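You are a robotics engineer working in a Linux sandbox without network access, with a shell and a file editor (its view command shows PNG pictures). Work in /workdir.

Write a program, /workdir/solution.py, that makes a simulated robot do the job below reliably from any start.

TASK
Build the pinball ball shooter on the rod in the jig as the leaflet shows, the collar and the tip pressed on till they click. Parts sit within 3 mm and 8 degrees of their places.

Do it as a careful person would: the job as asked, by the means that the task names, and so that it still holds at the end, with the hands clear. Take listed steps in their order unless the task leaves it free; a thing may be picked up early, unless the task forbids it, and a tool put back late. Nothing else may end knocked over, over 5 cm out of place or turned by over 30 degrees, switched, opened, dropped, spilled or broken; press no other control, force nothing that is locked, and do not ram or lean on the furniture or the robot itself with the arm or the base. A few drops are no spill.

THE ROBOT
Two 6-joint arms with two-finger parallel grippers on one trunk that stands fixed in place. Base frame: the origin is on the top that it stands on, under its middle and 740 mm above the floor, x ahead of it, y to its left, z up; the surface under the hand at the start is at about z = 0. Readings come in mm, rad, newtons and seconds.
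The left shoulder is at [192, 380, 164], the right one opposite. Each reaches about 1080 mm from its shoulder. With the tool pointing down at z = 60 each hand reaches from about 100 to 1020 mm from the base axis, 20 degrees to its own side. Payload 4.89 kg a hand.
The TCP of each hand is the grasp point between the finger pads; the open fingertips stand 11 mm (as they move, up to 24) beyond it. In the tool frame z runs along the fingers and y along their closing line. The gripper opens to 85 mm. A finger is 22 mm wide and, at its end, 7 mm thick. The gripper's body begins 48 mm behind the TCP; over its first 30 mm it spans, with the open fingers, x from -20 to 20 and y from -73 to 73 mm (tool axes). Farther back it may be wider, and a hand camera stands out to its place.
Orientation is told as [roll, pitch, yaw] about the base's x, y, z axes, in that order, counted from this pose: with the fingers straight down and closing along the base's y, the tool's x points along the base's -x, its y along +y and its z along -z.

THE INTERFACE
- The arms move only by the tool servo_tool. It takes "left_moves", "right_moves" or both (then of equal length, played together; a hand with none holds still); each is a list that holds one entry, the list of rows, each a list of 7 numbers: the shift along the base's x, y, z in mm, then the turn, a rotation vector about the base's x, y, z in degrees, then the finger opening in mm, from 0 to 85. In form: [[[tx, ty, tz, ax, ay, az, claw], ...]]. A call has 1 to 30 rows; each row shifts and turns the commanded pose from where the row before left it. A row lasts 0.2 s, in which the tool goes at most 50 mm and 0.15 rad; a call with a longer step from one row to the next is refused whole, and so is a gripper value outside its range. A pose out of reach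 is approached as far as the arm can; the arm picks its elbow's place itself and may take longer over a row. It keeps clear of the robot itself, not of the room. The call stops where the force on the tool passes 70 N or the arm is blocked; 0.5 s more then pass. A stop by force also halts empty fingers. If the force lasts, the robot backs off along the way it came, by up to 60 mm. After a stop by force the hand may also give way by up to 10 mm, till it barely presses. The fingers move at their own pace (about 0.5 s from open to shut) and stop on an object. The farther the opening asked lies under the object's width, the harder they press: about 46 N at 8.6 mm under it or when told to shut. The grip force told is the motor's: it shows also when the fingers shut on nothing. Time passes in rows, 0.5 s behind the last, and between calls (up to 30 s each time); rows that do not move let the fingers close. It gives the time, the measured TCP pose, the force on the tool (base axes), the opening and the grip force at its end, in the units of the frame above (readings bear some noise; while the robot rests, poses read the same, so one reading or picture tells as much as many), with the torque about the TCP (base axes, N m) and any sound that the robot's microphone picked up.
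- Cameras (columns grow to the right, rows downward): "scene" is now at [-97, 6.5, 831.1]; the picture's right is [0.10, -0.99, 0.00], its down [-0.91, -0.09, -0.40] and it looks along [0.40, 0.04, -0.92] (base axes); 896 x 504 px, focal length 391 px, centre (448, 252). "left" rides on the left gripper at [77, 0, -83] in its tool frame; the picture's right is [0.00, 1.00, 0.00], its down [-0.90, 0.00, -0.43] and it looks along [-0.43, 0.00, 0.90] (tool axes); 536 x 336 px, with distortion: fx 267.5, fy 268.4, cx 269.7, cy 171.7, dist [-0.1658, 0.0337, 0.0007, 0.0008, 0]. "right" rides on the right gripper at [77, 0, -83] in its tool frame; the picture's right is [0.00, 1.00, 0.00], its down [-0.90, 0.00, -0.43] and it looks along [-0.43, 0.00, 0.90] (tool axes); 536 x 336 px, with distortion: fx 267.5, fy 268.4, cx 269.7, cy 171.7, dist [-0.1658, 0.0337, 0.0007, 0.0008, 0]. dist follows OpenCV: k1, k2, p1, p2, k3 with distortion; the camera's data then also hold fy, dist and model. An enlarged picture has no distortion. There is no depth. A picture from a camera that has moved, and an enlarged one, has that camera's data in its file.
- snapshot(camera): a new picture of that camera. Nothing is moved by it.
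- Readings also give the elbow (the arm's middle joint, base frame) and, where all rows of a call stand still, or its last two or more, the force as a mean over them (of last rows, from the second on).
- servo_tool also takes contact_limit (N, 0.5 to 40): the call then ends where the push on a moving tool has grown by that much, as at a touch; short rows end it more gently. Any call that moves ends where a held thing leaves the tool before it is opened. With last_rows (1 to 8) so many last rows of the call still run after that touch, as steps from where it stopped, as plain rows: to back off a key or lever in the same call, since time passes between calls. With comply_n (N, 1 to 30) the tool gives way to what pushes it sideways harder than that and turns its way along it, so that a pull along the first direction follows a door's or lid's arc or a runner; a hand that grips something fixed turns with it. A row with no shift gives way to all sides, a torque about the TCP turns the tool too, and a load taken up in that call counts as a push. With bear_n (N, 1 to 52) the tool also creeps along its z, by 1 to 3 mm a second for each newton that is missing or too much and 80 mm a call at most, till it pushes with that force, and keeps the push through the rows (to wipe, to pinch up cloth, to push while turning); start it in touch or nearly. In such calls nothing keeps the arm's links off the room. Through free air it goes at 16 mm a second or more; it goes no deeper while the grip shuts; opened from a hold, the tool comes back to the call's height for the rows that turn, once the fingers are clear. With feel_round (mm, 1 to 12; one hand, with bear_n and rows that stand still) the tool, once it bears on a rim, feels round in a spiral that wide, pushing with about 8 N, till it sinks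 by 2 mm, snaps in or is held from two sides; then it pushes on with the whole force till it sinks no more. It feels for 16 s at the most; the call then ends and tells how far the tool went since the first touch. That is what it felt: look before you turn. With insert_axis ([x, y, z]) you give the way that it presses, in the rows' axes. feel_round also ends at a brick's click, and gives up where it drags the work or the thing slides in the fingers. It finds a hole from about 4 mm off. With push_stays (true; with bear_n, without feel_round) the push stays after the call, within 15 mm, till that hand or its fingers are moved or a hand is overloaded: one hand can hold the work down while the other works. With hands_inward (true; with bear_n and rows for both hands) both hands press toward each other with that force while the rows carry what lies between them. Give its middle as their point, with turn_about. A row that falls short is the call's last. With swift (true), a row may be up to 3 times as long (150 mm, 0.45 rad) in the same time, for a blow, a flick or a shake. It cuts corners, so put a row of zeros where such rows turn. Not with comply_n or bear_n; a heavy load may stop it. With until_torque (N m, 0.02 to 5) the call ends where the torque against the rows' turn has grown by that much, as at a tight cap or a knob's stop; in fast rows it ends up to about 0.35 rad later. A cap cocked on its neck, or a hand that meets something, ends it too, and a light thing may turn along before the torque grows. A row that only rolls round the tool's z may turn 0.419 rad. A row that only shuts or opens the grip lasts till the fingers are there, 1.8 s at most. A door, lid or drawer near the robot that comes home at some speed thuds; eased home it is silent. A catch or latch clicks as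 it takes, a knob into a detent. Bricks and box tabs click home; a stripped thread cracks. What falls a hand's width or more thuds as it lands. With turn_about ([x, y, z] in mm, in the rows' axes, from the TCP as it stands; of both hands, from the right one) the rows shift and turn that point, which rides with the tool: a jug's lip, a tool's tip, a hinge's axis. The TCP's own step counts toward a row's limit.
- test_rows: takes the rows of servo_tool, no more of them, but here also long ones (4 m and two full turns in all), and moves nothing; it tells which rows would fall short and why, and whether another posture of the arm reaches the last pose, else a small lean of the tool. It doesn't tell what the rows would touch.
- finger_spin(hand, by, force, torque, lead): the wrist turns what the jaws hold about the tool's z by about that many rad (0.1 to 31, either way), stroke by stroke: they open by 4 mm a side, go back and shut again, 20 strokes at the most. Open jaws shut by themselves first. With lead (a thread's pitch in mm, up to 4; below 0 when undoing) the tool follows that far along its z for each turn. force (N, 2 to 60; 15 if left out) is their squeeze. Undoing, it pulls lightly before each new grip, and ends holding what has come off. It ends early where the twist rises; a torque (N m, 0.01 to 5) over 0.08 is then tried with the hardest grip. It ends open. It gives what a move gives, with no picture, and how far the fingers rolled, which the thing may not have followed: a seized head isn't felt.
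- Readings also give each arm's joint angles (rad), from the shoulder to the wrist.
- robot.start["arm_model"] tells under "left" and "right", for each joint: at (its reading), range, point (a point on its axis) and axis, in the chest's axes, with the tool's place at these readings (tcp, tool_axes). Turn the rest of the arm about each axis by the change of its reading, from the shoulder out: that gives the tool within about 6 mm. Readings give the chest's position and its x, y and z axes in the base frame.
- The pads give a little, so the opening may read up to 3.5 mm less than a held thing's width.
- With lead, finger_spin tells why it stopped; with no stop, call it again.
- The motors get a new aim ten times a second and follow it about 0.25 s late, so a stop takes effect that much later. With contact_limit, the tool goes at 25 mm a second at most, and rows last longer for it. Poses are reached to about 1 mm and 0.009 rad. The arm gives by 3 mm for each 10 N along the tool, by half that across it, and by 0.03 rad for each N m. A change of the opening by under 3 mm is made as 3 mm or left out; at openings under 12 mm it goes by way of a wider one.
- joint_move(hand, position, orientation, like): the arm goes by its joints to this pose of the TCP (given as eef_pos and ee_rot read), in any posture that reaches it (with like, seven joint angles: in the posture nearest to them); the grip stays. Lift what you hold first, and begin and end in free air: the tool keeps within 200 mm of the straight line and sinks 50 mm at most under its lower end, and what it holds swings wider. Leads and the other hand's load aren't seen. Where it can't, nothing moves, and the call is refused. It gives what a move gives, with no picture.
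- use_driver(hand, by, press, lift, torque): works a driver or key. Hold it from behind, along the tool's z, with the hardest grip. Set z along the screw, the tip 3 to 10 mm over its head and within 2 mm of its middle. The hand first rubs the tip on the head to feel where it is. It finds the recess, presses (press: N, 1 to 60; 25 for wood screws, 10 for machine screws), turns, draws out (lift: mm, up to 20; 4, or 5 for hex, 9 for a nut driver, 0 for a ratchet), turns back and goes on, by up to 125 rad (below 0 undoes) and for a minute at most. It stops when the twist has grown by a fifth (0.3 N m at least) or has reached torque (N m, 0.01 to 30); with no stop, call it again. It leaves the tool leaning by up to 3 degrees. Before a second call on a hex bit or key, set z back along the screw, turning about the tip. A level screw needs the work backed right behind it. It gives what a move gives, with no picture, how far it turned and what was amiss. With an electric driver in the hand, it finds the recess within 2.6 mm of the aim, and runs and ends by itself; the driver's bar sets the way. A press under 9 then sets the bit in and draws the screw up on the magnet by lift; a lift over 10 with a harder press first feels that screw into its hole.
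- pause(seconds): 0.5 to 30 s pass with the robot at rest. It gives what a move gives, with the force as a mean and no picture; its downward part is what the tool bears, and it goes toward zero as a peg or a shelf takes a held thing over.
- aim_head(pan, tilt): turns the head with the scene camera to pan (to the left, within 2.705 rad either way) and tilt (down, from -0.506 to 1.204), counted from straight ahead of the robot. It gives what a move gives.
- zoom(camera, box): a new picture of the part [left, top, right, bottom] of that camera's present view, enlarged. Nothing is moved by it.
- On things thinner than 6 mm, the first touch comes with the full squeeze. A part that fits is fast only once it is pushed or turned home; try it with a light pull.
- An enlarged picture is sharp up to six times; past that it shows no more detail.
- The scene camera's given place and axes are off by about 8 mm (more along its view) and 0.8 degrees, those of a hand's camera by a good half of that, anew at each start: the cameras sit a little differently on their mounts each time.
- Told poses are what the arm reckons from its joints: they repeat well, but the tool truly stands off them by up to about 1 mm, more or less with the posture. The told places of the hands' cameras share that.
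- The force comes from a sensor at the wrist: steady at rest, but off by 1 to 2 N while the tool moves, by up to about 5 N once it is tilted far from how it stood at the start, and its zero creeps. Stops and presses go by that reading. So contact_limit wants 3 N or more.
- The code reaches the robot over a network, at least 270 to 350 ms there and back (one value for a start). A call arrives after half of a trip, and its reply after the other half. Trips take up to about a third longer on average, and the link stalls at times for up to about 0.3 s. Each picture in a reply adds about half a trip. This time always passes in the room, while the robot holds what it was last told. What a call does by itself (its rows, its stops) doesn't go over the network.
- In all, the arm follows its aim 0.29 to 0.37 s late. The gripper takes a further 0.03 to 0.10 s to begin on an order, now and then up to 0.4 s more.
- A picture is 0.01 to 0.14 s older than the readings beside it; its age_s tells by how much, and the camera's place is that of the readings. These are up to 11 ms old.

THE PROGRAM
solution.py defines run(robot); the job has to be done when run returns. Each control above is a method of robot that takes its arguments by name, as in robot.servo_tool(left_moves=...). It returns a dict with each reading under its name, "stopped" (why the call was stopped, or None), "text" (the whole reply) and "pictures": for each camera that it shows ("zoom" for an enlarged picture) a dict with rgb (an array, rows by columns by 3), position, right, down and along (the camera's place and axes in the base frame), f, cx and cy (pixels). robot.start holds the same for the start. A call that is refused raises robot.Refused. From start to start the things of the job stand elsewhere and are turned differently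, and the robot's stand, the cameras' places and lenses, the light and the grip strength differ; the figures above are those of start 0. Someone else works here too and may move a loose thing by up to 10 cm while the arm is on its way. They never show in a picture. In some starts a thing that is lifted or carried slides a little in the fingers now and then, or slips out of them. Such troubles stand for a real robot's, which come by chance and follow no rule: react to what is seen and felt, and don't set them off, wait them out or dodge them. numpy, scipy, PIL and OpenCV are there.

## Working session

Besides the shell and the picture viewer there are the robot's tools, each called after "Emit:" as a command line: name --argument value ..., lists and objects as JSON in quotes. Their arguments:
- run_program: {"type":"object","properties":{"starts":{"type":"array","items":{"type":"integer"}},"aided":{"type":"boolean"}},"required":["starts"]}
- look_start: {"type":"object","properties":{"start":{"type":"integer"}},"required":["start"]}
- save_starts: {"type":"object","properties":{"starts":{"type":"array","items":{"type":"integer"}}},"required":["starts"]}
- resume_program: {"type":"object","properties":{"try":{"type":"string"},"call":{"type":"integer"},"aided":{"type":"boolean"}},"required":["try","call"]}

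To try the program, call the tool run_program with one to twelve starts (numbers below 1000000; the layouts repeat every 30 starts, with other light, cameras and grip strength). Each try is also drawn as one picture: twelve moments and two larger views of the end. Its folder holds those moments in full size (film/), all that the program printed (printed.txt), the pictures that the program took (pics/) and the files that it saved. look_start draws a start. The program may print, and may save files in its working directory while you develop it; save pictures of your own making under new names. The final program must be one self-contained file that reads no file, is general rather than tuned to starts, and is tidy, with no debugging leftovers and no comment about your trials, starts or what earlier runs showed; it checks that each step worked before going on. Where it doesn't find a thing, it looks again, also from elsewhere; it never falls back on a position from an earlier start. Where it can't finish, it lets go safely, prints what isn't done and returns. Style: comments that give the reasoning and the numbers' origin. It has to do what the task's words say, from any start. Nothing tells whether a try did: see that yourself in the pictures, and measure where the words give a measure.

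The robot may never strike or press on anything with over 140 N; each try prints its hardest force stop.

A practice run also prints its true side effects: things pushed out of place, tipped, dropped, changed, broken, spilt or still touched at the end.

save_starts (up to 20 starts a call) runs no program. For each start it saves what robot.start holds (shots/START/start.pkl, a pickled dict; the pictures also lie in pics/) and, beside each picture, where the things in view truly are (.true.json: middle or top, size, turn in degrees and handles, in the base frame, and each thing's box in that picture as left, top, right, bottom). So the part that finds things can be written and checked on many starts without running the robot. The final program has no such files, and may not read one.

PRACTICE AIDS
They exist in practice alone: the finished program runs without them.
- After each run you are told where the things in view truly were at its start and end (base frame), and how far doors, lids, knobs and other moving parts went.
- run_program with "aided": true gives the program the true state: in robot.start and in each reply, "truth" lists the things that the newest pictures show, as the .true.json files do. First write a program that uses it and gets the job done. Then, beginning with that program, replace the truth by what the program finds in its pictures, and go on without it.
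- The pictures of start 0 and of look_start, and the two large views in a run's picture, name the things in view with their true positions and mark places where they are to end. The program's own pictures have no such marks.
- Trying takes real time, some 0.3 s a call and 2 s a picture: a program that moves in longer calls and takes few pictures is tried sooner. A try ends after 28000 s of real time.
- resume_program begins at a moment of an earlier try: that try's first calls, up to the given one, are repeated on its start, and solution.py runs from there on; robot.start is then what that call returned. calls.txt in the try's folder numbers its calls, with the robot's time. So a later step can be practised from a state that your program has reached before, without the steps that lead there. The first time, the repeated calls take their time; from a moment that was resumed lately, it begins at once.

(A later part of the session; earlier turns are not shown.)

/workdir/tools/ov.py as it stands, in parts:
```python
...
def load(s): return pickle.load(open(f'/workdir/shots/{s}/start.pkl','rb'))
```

```bash
cd /workdir; ls runs runs/* | head -80; ls view; cat tools/mont.py; cat dev/e4.py; cat shots/0/pics/000_right.true.json | head -60; cat start0/pics/000_right.json
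```

```text
runs:
002_start1
004_start1
005_start4
006_start13
007_start13
008_start13
009_start7

runs/002_start1:
pics

runs/004_start1:
calls.txt
film
film.png
pics
printed.txt
solution.py

runs/005_start4:
calls.txt
film
film.png
pics
printed.txt
solution.py

runs/006_start13:
calls.txt
film
film.png
pics
printed.txt
solution.py

runs/007_start13:
calls.txt
film
film.png
pics
printed.txt
solution.py

runs/008_start13:
calls.txt
film
film.png
pics
printed.txt
solution.py

runs/009_start7:
calls.txt
film
film.png
grip.pkl
pics
printed.txt
solution.py
a.png
b.png
m0.png
m12.png
m18.png
m24.png
m6.png
summ.txt
import sys, cv2, numpy as np, os
out=sys.argv[1]; cols=int(sys.argv[2]); w=int(sys.argv[3]); fs=sys.argv[4:]
ims=[]
for f in fs:
    i=cv2.imread(f); h=int(i.shape[0]*w/i.shape[1]); i=cv2.resize(i,(w,h),interpolation=cv2.INTER_AREA if w<i.shape[1] else cv2.INTER_CUBIC)
    cv2.putText(i,'/'.join(f.split('/')[-3::2])[:-4],(5,16),0,0.5,(0,0,255),1); ims.append(i)
H=max(i.shape[0] for i in ims)
ims=[np.pad(i,((0,H-i.shape[0]),(0,0),(0,0))) for i in ims]
while len(ims)%cols: ims.append(np.zeros_like(ims[0]))
cv2.imwrite(out,np.vstack([np.hstack(ims[k:k+cols]) for k in range(0,len(ims),cols)]))
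def run(robot):
    b=Bot(robot); h='right'; TH={'short barrel spring': {'name': 'short barrel spring', 'centre': [136.0, 129.0, 10.0], 'size': [18.0, 18.0, 19.0], 'yaw': 97.0, 'tilt': 0, 'foot_top_z': [0.0, 19.0], 'box': [374, 309, 386, 325]}, 'shooter housing': {'name': 'shooter housing', 'centre': [281.0, -173.0, 23.0], 'size': [56.0, 44.0, 45.0], 'yaw': 16.0, 'tilt': 0, 'foot_top_z': [0.0, 45.0], 'box': [501, 419, 558, 476]}, 'long shooter spring': {'name': 'long shooter spring', 'centre': [159.0, 316.0, 44.0], 'size': [14.0, 14.0, 67.0], 'yaw': -68.0, 'tilt': 0, 'foot_top_z': [10.0, 77.0], 'box': [380, 224, 390, 261]}, 'brass shooter collar': {'name': 'brass shooter collar', 'centre': [167.0, 224.0, 15.0], 'size': [18.0, 18.0, 10.0], 'yaw': 69.0, 'tilt': 0, 'foot_top_z': [10.0, 20.0], 'box': [389, 277, 400, 287]}, 'white shooter tip': {'name': 'white shooter tip', 'centre': [228.0, -11.0, 8.0], 'size': [16.0, 16.0, 22.0], 'yaw': 11.0, 'tilt': 90, 'foot_top_z': [0.0, 16.0], 'box': [446, 360, 465, 376]}, 'ball shooter leaflet': {'name': 'ball shooter leaflet', 'centre': [466.0, 122.0, 133.0], 'size': [420.0, 193.0, 265.0], 'yaw': -78.0, 'tilt': 0, 'foot_top_z': [0.0, 265.0], 'box': [482, 106, 760, 402]}, 'spring peg block': {'name': 'spring peg block', 'centre': [178.0, 270.0, 10.0], 'size': [150.0, 60.0, 20.0], 'yaw': -68.0, 'tilt': 0, 'foot_top_z': [0.0, 20.0], 'box': [365, 251, 436, 300]}, 'scrap tray': {'name': 'scrap tray', 'centre': [146.0, 567.0, 13.0], 'size': [110.0, 170.0, 25.0], 'yaw': -78.0, 'tilt': 0, 'foot_top_z': [0.0, 25.0], 'box': [380, 189, 416, 221]}, 'shooter rod': {'name': 'shooter rod', 'centre': [232.0, 74.0, 101.0], 'size': [32.0, 32.0, 190.0], 'yaw': -78.0, 'tilt': 0, 'foot_top_z': [6.0, 196.0], 'box': [438, 210, 460, 326]}}; del TH['long shooter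 spring'], TH['brass shooter collar'], TH['short barrel spring'], TH['shooter housing']; b.furnish(TH); 
    def pick(n,z,lean,gr,az=None,grasp=None):
        t=[v for k,v in TH.items() if n in k][0]; P=np.array([*t['centre'][:2],z]); grasp=np.array([-11.,0,24]) if grasp is None else grasp
        R=b.best(h,P,lean,grasp,36,[t['name']],az=az)
        b.grip[h]=85; b.go(h,inverse(h,P+60*UP-R@grasp,R)[0]); b.zoomat(h,np.array(t['centre']),50)
        b.move(h,P+60*UP-R@grasp,R,grip=36,hold=2,tag=None); b.move(h,P-R@grasp,R,tag='down')
        b.move(h,grip=gr,tag='shut'); b.shift(h,70*UP,tag='lift'); del b.room.solids[t['name']]
        r=b.zoomat(h,P+70*UP,40); print(b.t(n),'grasp',b.pose(h)[0]+b.pose(h)[1]@grasp)
        return grasp
    def probe(n,z0,lean,grasp,offs,depth=9,az=None):
        R=b.best(h,b.rod+(196+z0)*UP,lean,grasp,20,['rod'],dzs=(20,-100) if n in('short','hous') else (20,-30),az=az)
        b.go(h,inverse(h,b.rod+(230+z0)*UP-R@grasp,R)[0])
        for o in offs:
            b.move(h,b.rod+[*o,200+z0]-R@grasp,R,tag=None)
            r=b.shift(h,-(depth+4)*UP,step=2,contact_limit=5,tag=f'probe {o}')
            p,A=b.pose(h); b.zoomat(h,p+A@grasp,40); t=b.t(n); print('    grasp',p+A@grasp-b.rod,t['centre']-b.rod,t['tilt'],t['foot_top_z'])
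            if o!=offs[-1]: b.shift(h,15*UP,tag=None)
        return R


    h='left'; b.grip['left']=0
    b.shift(h,-15*UP,step=5,contact_limit=8,tag='slide')
    def press(n,k):
        for i in range(k):
            r=b.rows(h,[[0,0,-1.5,0,0,0,0]],tag='press')
            if r[h+'_wrist_force'][2]>45 or r['stopped']: break
        b.zoomat(h,b.rod+180*UP,50); print(b.t(n))
    press('collar',14)
    b.move(h,grip=40,tag='open'); b.shift(h,100*UP,tag='up'); b.zoomat(h,b.rod+180*UP,50); print(b.t('collar'),b.t('long'))
    b.go('left',np.array([-2.4,0,.5,.5,1.57,0])); h='right'
    g=pick('tip',1.5,0,0,az=np.radians([191.]),grasp=np.array([0,0,24.]))
    g=np.array([0,0,17.5])
    probe('tip',11,np.pi/2,g,[(0,2.5),(0,1.7),(0,0)],depth=5)
    press('tip',14)
    b.move(h,grip=40,tag='open'); b.shift(h,60*UP,tag='up'); b.zoomat(h,b.rod+180*UP,80); print(b.t('tip'),b.t('collar'))
{"time_s": 0.0, "things": [{"name": "short barrel spring", "centre": [235.0, 381.0, 10.0], "size": [18.0, 18.0, 19.0], "yaw": -39.0, "tilt": 0, "foot_top_z": [0.0, 19.0]}, {"name": "shooter housing", "centre": [221.0, -133.0, 23.0], "size": [56.0, 44.0, 45.0], "yaw": -95.0, "tilt": 0, "foot_top_z": [0.0, 45.0]}, {"name": "long shooter spring", "centre": [107.0, 254.0, 44.0], "size": [14.0, 14.0, 67.0], "yaw": -69.0, "tilt": 0, "foot_top_z": [10.0, 77.0]}, {"name": "brass shooter collar", "centre": [189.0, 359.0, 5.0], "size": [18.0, 18.0, 10.0], "yaw": 2.0, "tilt": 0, "foot_top_z": [0.0, 10.0]}, {"name": "white shooter tip", "centre": [202.0, -6.0, 8.0], "size": [16.0, 16.0, 22.0], "yaw": 146.0, "tilt": 90, "foot_top_z": [0.0, 16.0]}, {"name": "ball shooter leaflet", "centre": [466.0, 122.0, 133.0], "size": [420.0, 193.0, 265.0], "yaw": -78.0, "tilt": 0, "foot_top_z": [0.0, 265.0], "box": [85, 14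, 554, 286]}, {"name": "playfield leaflet", "centre": [345.0, 812.0, 133.0], "size": [420.0, 193.0, 265.0], "yaw": -78.0, "tilt": 0, "foot_top_z": [0.0, 265.0]}, {"name": "brass post nut", "centre": [154.0, 827.0, 63.0], "size": [20.0, 20.0, 14.0], "yaw": -78.0, "tilt": 0, "foot_top_z": [56.0, 70.0]}, {"name": "shooter rod", "centre": [232.0, 74.0, 101.0], "size": [32.0, 32.0, 190.0], "yaw": -78.0, "tilt": 0, "foot_top_z": [6.0, 196.0]}, {"name": "scrap tray", "centre": [146.0, 567.0, 13.0], "size": [110.0, 170.0, 25.0], "yaw": -78.0, "tilt": 0, "foot_top_z": [0.0, 25.0]}, {"name": "new cover", "centre": [76.0, 944.0, 16.0], "size": [59.0, 131.0, 3.0], "yaw": -78.0, "tilt": 0, "foot_top_z": [14.0, 17.0]}, {"name": "cover rest", "centre": [68.0, 949.0, 7.0], "size": [80.0, 72.0, 14.0], "yaw": -78.0, "tilt": 0, "foot_top_z": [0.0, 14.0]}]}{"position": [390.4, 83.7, 410.0], "right": [-0.0004, 1.0, 0.0011], "down": [0.9029, -0.0001, 0.4299], "along": [0.4299, 0.0012, -0.9029], "f": 267.5, "cx": 269.7, "cy": 171.7, "fy": 268.4, "dist": [-0.1658, 0.0337, 0.0007, 0.0008, 0], "model": "radial", "age_s": 0.018}
```

View /workdir/start0/pics/000_scene.png

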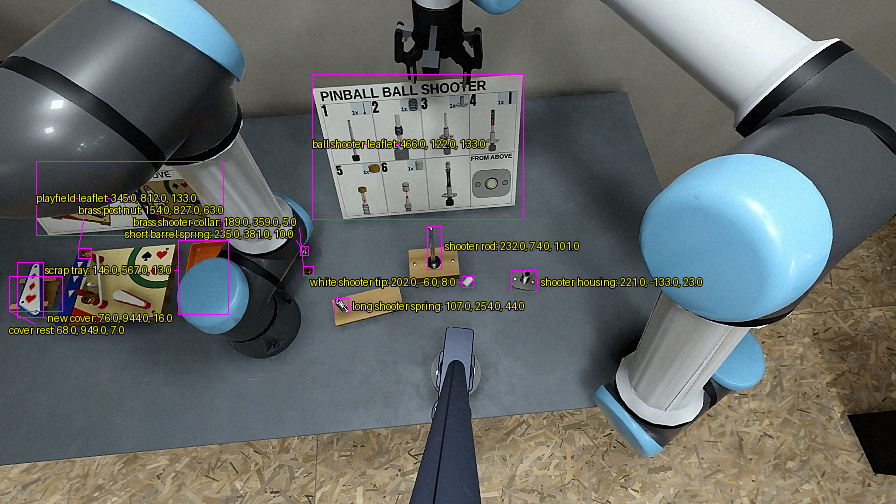

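```bash
cd /workdir; for r in runs/00*; do echo $r; ls $r/pics | grep png | tr '\n' ' '; echo; done; cat view/summ.txt | head -60; python3 -c "
import pickle
d=pickle.load(open('shots/0/start.pkl','rb'))
print(d.keys()); print(d['text']); print({k:(v if k!='rgb' else v.shape) for k,v in d['pictures']['right'].items()}); print({k:(v if k!='rgb' else v.shape) for k,v in d['pictures']['scene'].items()})"
```

```text
runs/002_start1
000_left.png 000_right.png 000_scene.png 
runs/004_start1
000_left.png 000_right.png 000_scene.png 001_zoom.png 002_zoom.png 003_zoom.png 004_zoom.png 005_zoom.png 006_zoom.png 007_zoom.png 008_zoom.png 009_zoom.png 010_zoom.png 011_zoom.png 013_zoom.png 
runs/005_start4
000_left.png 000_right.png 000_scene.png 016_zoom.png 018_zoom.png 022_zoom.png 023_zoom.png 030_zoom.png 032_zoom.png 034_zoom.png 038_left.png 039_right.png 040_scene.png 041_zoom.png 
runs/006_start13
000_left.png 000_right.png 000_scene.png 004_zoom.png 010_zoom.png 015_zoom.png 020_zoom.png 025_zoom.png 030_zoom.png 034_zoom.png 038_zoom.png 044_zoom.png 049_zoom.png 054_zoom.png 059_zoom.png 064_zoom.png 067_zoom.png 
runs/007_start13
074_zoom.png 080_zoom.png 085_zoom.png 089_zoom.png 094_zoom.png 097_zoom.png 099_zoom.png 103_zoom.png 108_zoom.png 113_zoom.png 118_zoom.png 122_zoom.png 127_zoom.png 131_zoom.png 136_zoom.png 
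runs/008_start13
146_zoom.png 149_zoom.png 154_zoom.png 160_zoom.png 166_zoom.png 170_zoom.png 175_zoom.png 184_zoom.png 187_zoom.png 
runs/009_start7
000_left.png 000_right.png 000_scene.png 003_zoom.png 006_zoom.png 008_zoom.png 012_zoom.png 
0 cam [-97.    6.5 831.1] [ 0.3997  0.0415 -0.9157] 390.6 (504, 896, 3) head [0.103, 1.157] L [309.6, 782.3, 331.9] R [467.3, 83.1, 326.0] [0.0, 0.0, 163.9] [60.0, 420.0, 0.0] [60.0, -420.0, 0.0]
      shooter rod [232.0, 74.0, 101.0] [32.0, 32.0, 190.0] -78.0 0
      short barrel spring [235.0, 381.0, 10.0] [18.0, 18.0, 19.0] -39.0 0
      shooter housing [221.0, -133.0, 23.0] [56.0, 44.0, 45.0] -95.0 0
      long shooter spring [107.0, 254.0, 44.0] [14.0, 14.0, 67.0] -69.0 0
      brass shooter collar [189.0, 359.0, 5.0] [18.0, 18.0, 10.0] 2.0 0
      white shooter tip [202.0, -6.0, 8.0] [16.0, 16.0, 22.0] 146.0 90
      ball shooter leaflet [466.0, 122.0, 133.0] [420.0, 193.0, 265.0] -78.0 0
      other ['playfield leaflet', 'brass post nut', 'scrap tray', 'new cover', 'cover rest']
1 cam [-383.3 -169.9  642. ] [ 0.6571  0.5163 -0.5492] 692.4 (504, 896, 3) head None L [163.0, 803.2, 320.7] R [467.3, 84.2, 339.4] [-0.0, -0.1, 164.1] [60.0, 420.0, 0.0] [60.0, -420.0, 0.0]
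      shooter rod [166.0, 138.0, 101.0] [32.0, 32.0, 190.0] -123.0 0
      short barrel spring [235.0, 434.0, 10.0] [18.0, 18.0, 19.0] 11.0 0
      shooter housing [119.0, 16.0, 23.0] [56.0, 44.0, 45.0] -107.0 0
      long shooter spring [353.0, 321.0, 44.0] [14.0, 14.0, 67.0] -142.0 0
      brass shooter collar [222.0, 372.0, 5.0] [18.0, 18.0, 10.0] -121.0 0
      white shooter tip [64.0, 152.0, 8.0] [16.0, 16.0, 22.0] 127.0 90
      ball shooter leaflet [366.0, 7.0, 133.0] [420.0, 193.0, 265.0] -123.0 0
      spring peg block [314.0, 290.0, 10.0] [150.0, 60.0, 20.0] -142.0 0
      other []
2 cam [-636.4 -335.3  905.5] [ 0.6693  0.4832 -0.5645] 692.4 (504, 896, 3) head None L [292.1, 767.5, 385.6] R [465.8, 87.9, 319.1] [-0.2, 0.2, 164.0] [60.0, 420.0, 0.0] [60.0, -420.0, 0.0]
      shooter rod [166.0, 138.0, 101.0] [32.0, 32.0, 190.0] -123.0 0
      shooter housing [46.0, 87.0, 23.0] [56.0, 44.0, 45.0] 79.0 0
      long shooter spring [337.0, 357.0, 44.0] [14.0, 14.0, 67.0] -113.0 0
      brass shooter collar [184.0, 326.0, 5.0] [18.0, 18.0, 10.0] -157.0 0
      white shooter tip [135.0, 282.0, 8.0] [16.0, 16.0, 22.0] 99.0 90
      ball shooter leaflet [366.0, 7.0, 133.0] [420.0, 193.0, 265.0] -123.0 0
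      spring peg block [317.0, 311.0, 10.0] [150.0, 60.0, 20.0] -113.0 0
      other []
3 cam [-790.  -546.   605.3] [ 0.6992  0.6123 -0.3691] 692.4 (504, 896, 3) head None L [454.1, 530.6, 306.5] R [384.6, 59.2, 338.7] [-0.1, -0.1, 163.8] [60.0, 420.0, 0.0] [60.0, -420.0, 0.0]
      short barrel spring [34.0, 275.0, 10.0] [18.0, 18.0, 19.0] -128.0 0
      shooter housing [40.0, -100.0, 23.0] [56.0, 44.0, 45.0] 155.0 0
      long shooter spring [249.0, 288.0, 44.0] [14.0, 14.0, 67.0] -123.0 0
      brass shooter collar [201.0, 372.0, 5.0] [18.0, 18.0, 10.0] 119.0 0
      white shooter tip [67.0, -33.0, 8.0] [16.0, 16.0, 22.0] -75.0 90
      ball shooter leaflet [316.0, -43.0, 133.0] [420.0, 193.0, 265.0] -123.0 0
      spring peg block [221.0, 247.0, 10.0] [150.0, 60.0, 20.0] -123.0 0
      other ['scrap tray', 'brass post nut', 'playfield leaflet', 'new cover']
4 cam [  34.5 -647.8  654.9] [ 0.2424  0.7472 -0.6189] 639.2 (504, 896, 3) head None L [460.6, 475.4, 321.0] R [387.8, 14.0, 378.4] [0.1, 0.0, 163.9] [60.0, 420.0, 0.0] [60.0, -420.0, 0.0]
      shooter rod [232.0, 74.0, 101.0] [32.0, 32.0, 190.0] -78.0 0
      short barrel spring [183.0, 204.0, 10.0] [18.0, 18.0, 19.0] -93.0 0
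      shooter housing [192.0, -227.0, 23.0] [56.0, 44.0, 45.0] -54.0 0
      long shooter spring [191.0, 346.0, 44.0] [14.0, 14.0, 67.0] -41.0 0
      brass shooter collar [126.0, 281.0, 5.0] [18.0, 18.0, 10.0] -151.0 0
      white shooter tip [227.0, -104.0, 8.0] [16.0, 16.0, 22.0] -72.0 90
      ball shooter leaflet [466.0, 122.0, 133.0] [420.0, 193.0, 265.0] -78.0 0
      spring peg block [228.0, 313.0, 10.0] [150.0, 60.0, 20.0] -41.0 0
      other ['playfield leaflet']
5 cam [  216.9 -1368.8   739.4] [ 0.0287  0.7928 -0.6088] 692.4 (504, 896, 3) head None L [385.0, -49.6, 297.9] R [207.6, -918.9, 291.2] [0.0, 0.1, 164.1] [60.0, 420.0, 0.0] [60.0, -420.0, 0.0]
      shooter rod [374.0, -633.0, 101.0] [32.0, 32.0, 190.0] -78.0 0
      short barrel spring [462.0, -359.0, 10.0] [18.0, 18.0, 19.0] -103.0 0
      shooter housing [220.0, -794.0, 23.0] [56.0, 44.0, 45.0] -45.0 0
      long shooter spring [331.0, -431.0, 44.0] [14.0, 14.0, 67.0] -102.0 0
      brass shooter collar [317.0, -504.0, 15.0] [18.0, 18.0, 10.0] 33.0 0
      white shooter tip [314.0, -676.0, 8.0] [16.0, 16.0, 22.0] -151.0 90
      other ['playfield leaflet', 'brass post nut', 'scrap tray', 'new cover', 'cover rest']
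6 cam [-89.3  20.6 840.2] [ 0.4992  0.1453 -0.8542] 321.3 (504, 896, 3) head [0.283, 1.025] L [320.9, 773.4, 316.7] R [384.8, 54.1, 293.5] [-0.0, -0.1, 163.9] [60.0, 420.0, 0.0] [60.0, -420.0, 0.0]
      shooter rod [232.0, 74.0, 101.0] [32.0, 32.0, 190.0] -78.0 0
      short barrel spring [289.0, 387.0, 10.0] [18.0, 18.0, 19.0] 51.0 0
      shooter housing [230.0, -104.0, 23.0] [56.0, 44.0, 45.0] -78.0 0
      long shooter spring [165.0, 268.0, 44.0] [14.0, 14.0, 67.0] -98.0 0
dict_keys(['stopped', 'text', 'clock', 'left_eef_pos', 'left_ee_rot', 'left_wrist_force', 'left_torque', 'left_opening', 'left_grasp_force', 'left_joint angles', 'left_elbow', 'right_eef_pos', 'right_ee_rot', 'right_wrist_force', 'right_torque', 'right_opening', 'right_grasp_force', 'right_joint angles', 'right_elbow', 'chest position', 'chest axes', 'head pan, tilt', 'pictures', 'arm_model'])
clock: 0.0
left_eef_pos: [309.6, 782.3, 331.9]
left_ee_rot: [0.002, 0.0, 0.0]
left_wrist_force: [0.0, 0.0, 0.0]
left_torque: [0.0, 0.0, 0.0]
left_opening: 85.0
left_grasp_force: 0.0
left_joint angles: [-1.278, -0.173, 0.0, 1.766, 1.595, 1.571, -1.278]
left_elbow: [44.9, 348.1, 583.0]
right_eef_pos: [467.3, 83.1, 326.0]
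right_ee_rot: [0.0, 0.0, 0.0]
right_wrist_force: [0.0, 0.0, 0.0]
right_torque: [0.0, 0.0, 0.0]
right_opening: 85.0
right_grasp_force: 0.1
right_joint angles: [0.682, 0.339, 0.0, 1.223, 1.562, 1.571, 0.681]
right_elbow: [165.1, -325.9, 565.0]
chest position: [0.0, 0.0, 163.9]
chest axes: [[1.0, 0.0, 0.0], [0.0, 1.0, 0.0], [0.0, 0.0, 1.0]]
head pan, tilt: [0.103, 1.157]
{'position': array([390.4,  83.7, 410. ]), 'right': array([-4.0e-04,  1.0e+00,  1.1e-03]), 'down': array([ 9.029e-01, -1.000e-04,  4.299e-01]), 'along': array([ 0.4299,  0.0012, -0.9029]), 'f': 267.5, 'cx': 269.7, 'cy': 171.7, 'fy': 268.4, 'dist': array([-0.1658,  0.0337,  0.0007,  0.0008,  0.    ]), 'model': 'radial', 'age_s': 0.018, 'rgb': (336, 536, 3)}
{'position': array([-97. ,   6.5, 831.1]), 'right': array([ 0.1033, -0.9947,  0.    ]), 'down': array([-0.9108, -0.0945, -0.4019]), 'along': array([ 0.3997,  0.0415, -0.9157]), 'f': 390.6, 'cx': 448.0, 'cy': 252.0, 'age_s': 0.025, 'rgb': (504, 896, 3)}
```

```bash
cd /workdir; python3 tools/mont.py view/a.png 4 440 $(ls runs/004_start1/pics/*.png | head -16); python3 tools/mont.py view/b.png 4 440 $(ls runs/006_start13/pics/*zoom*.png | head -20)
```

```text
(no output)
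```

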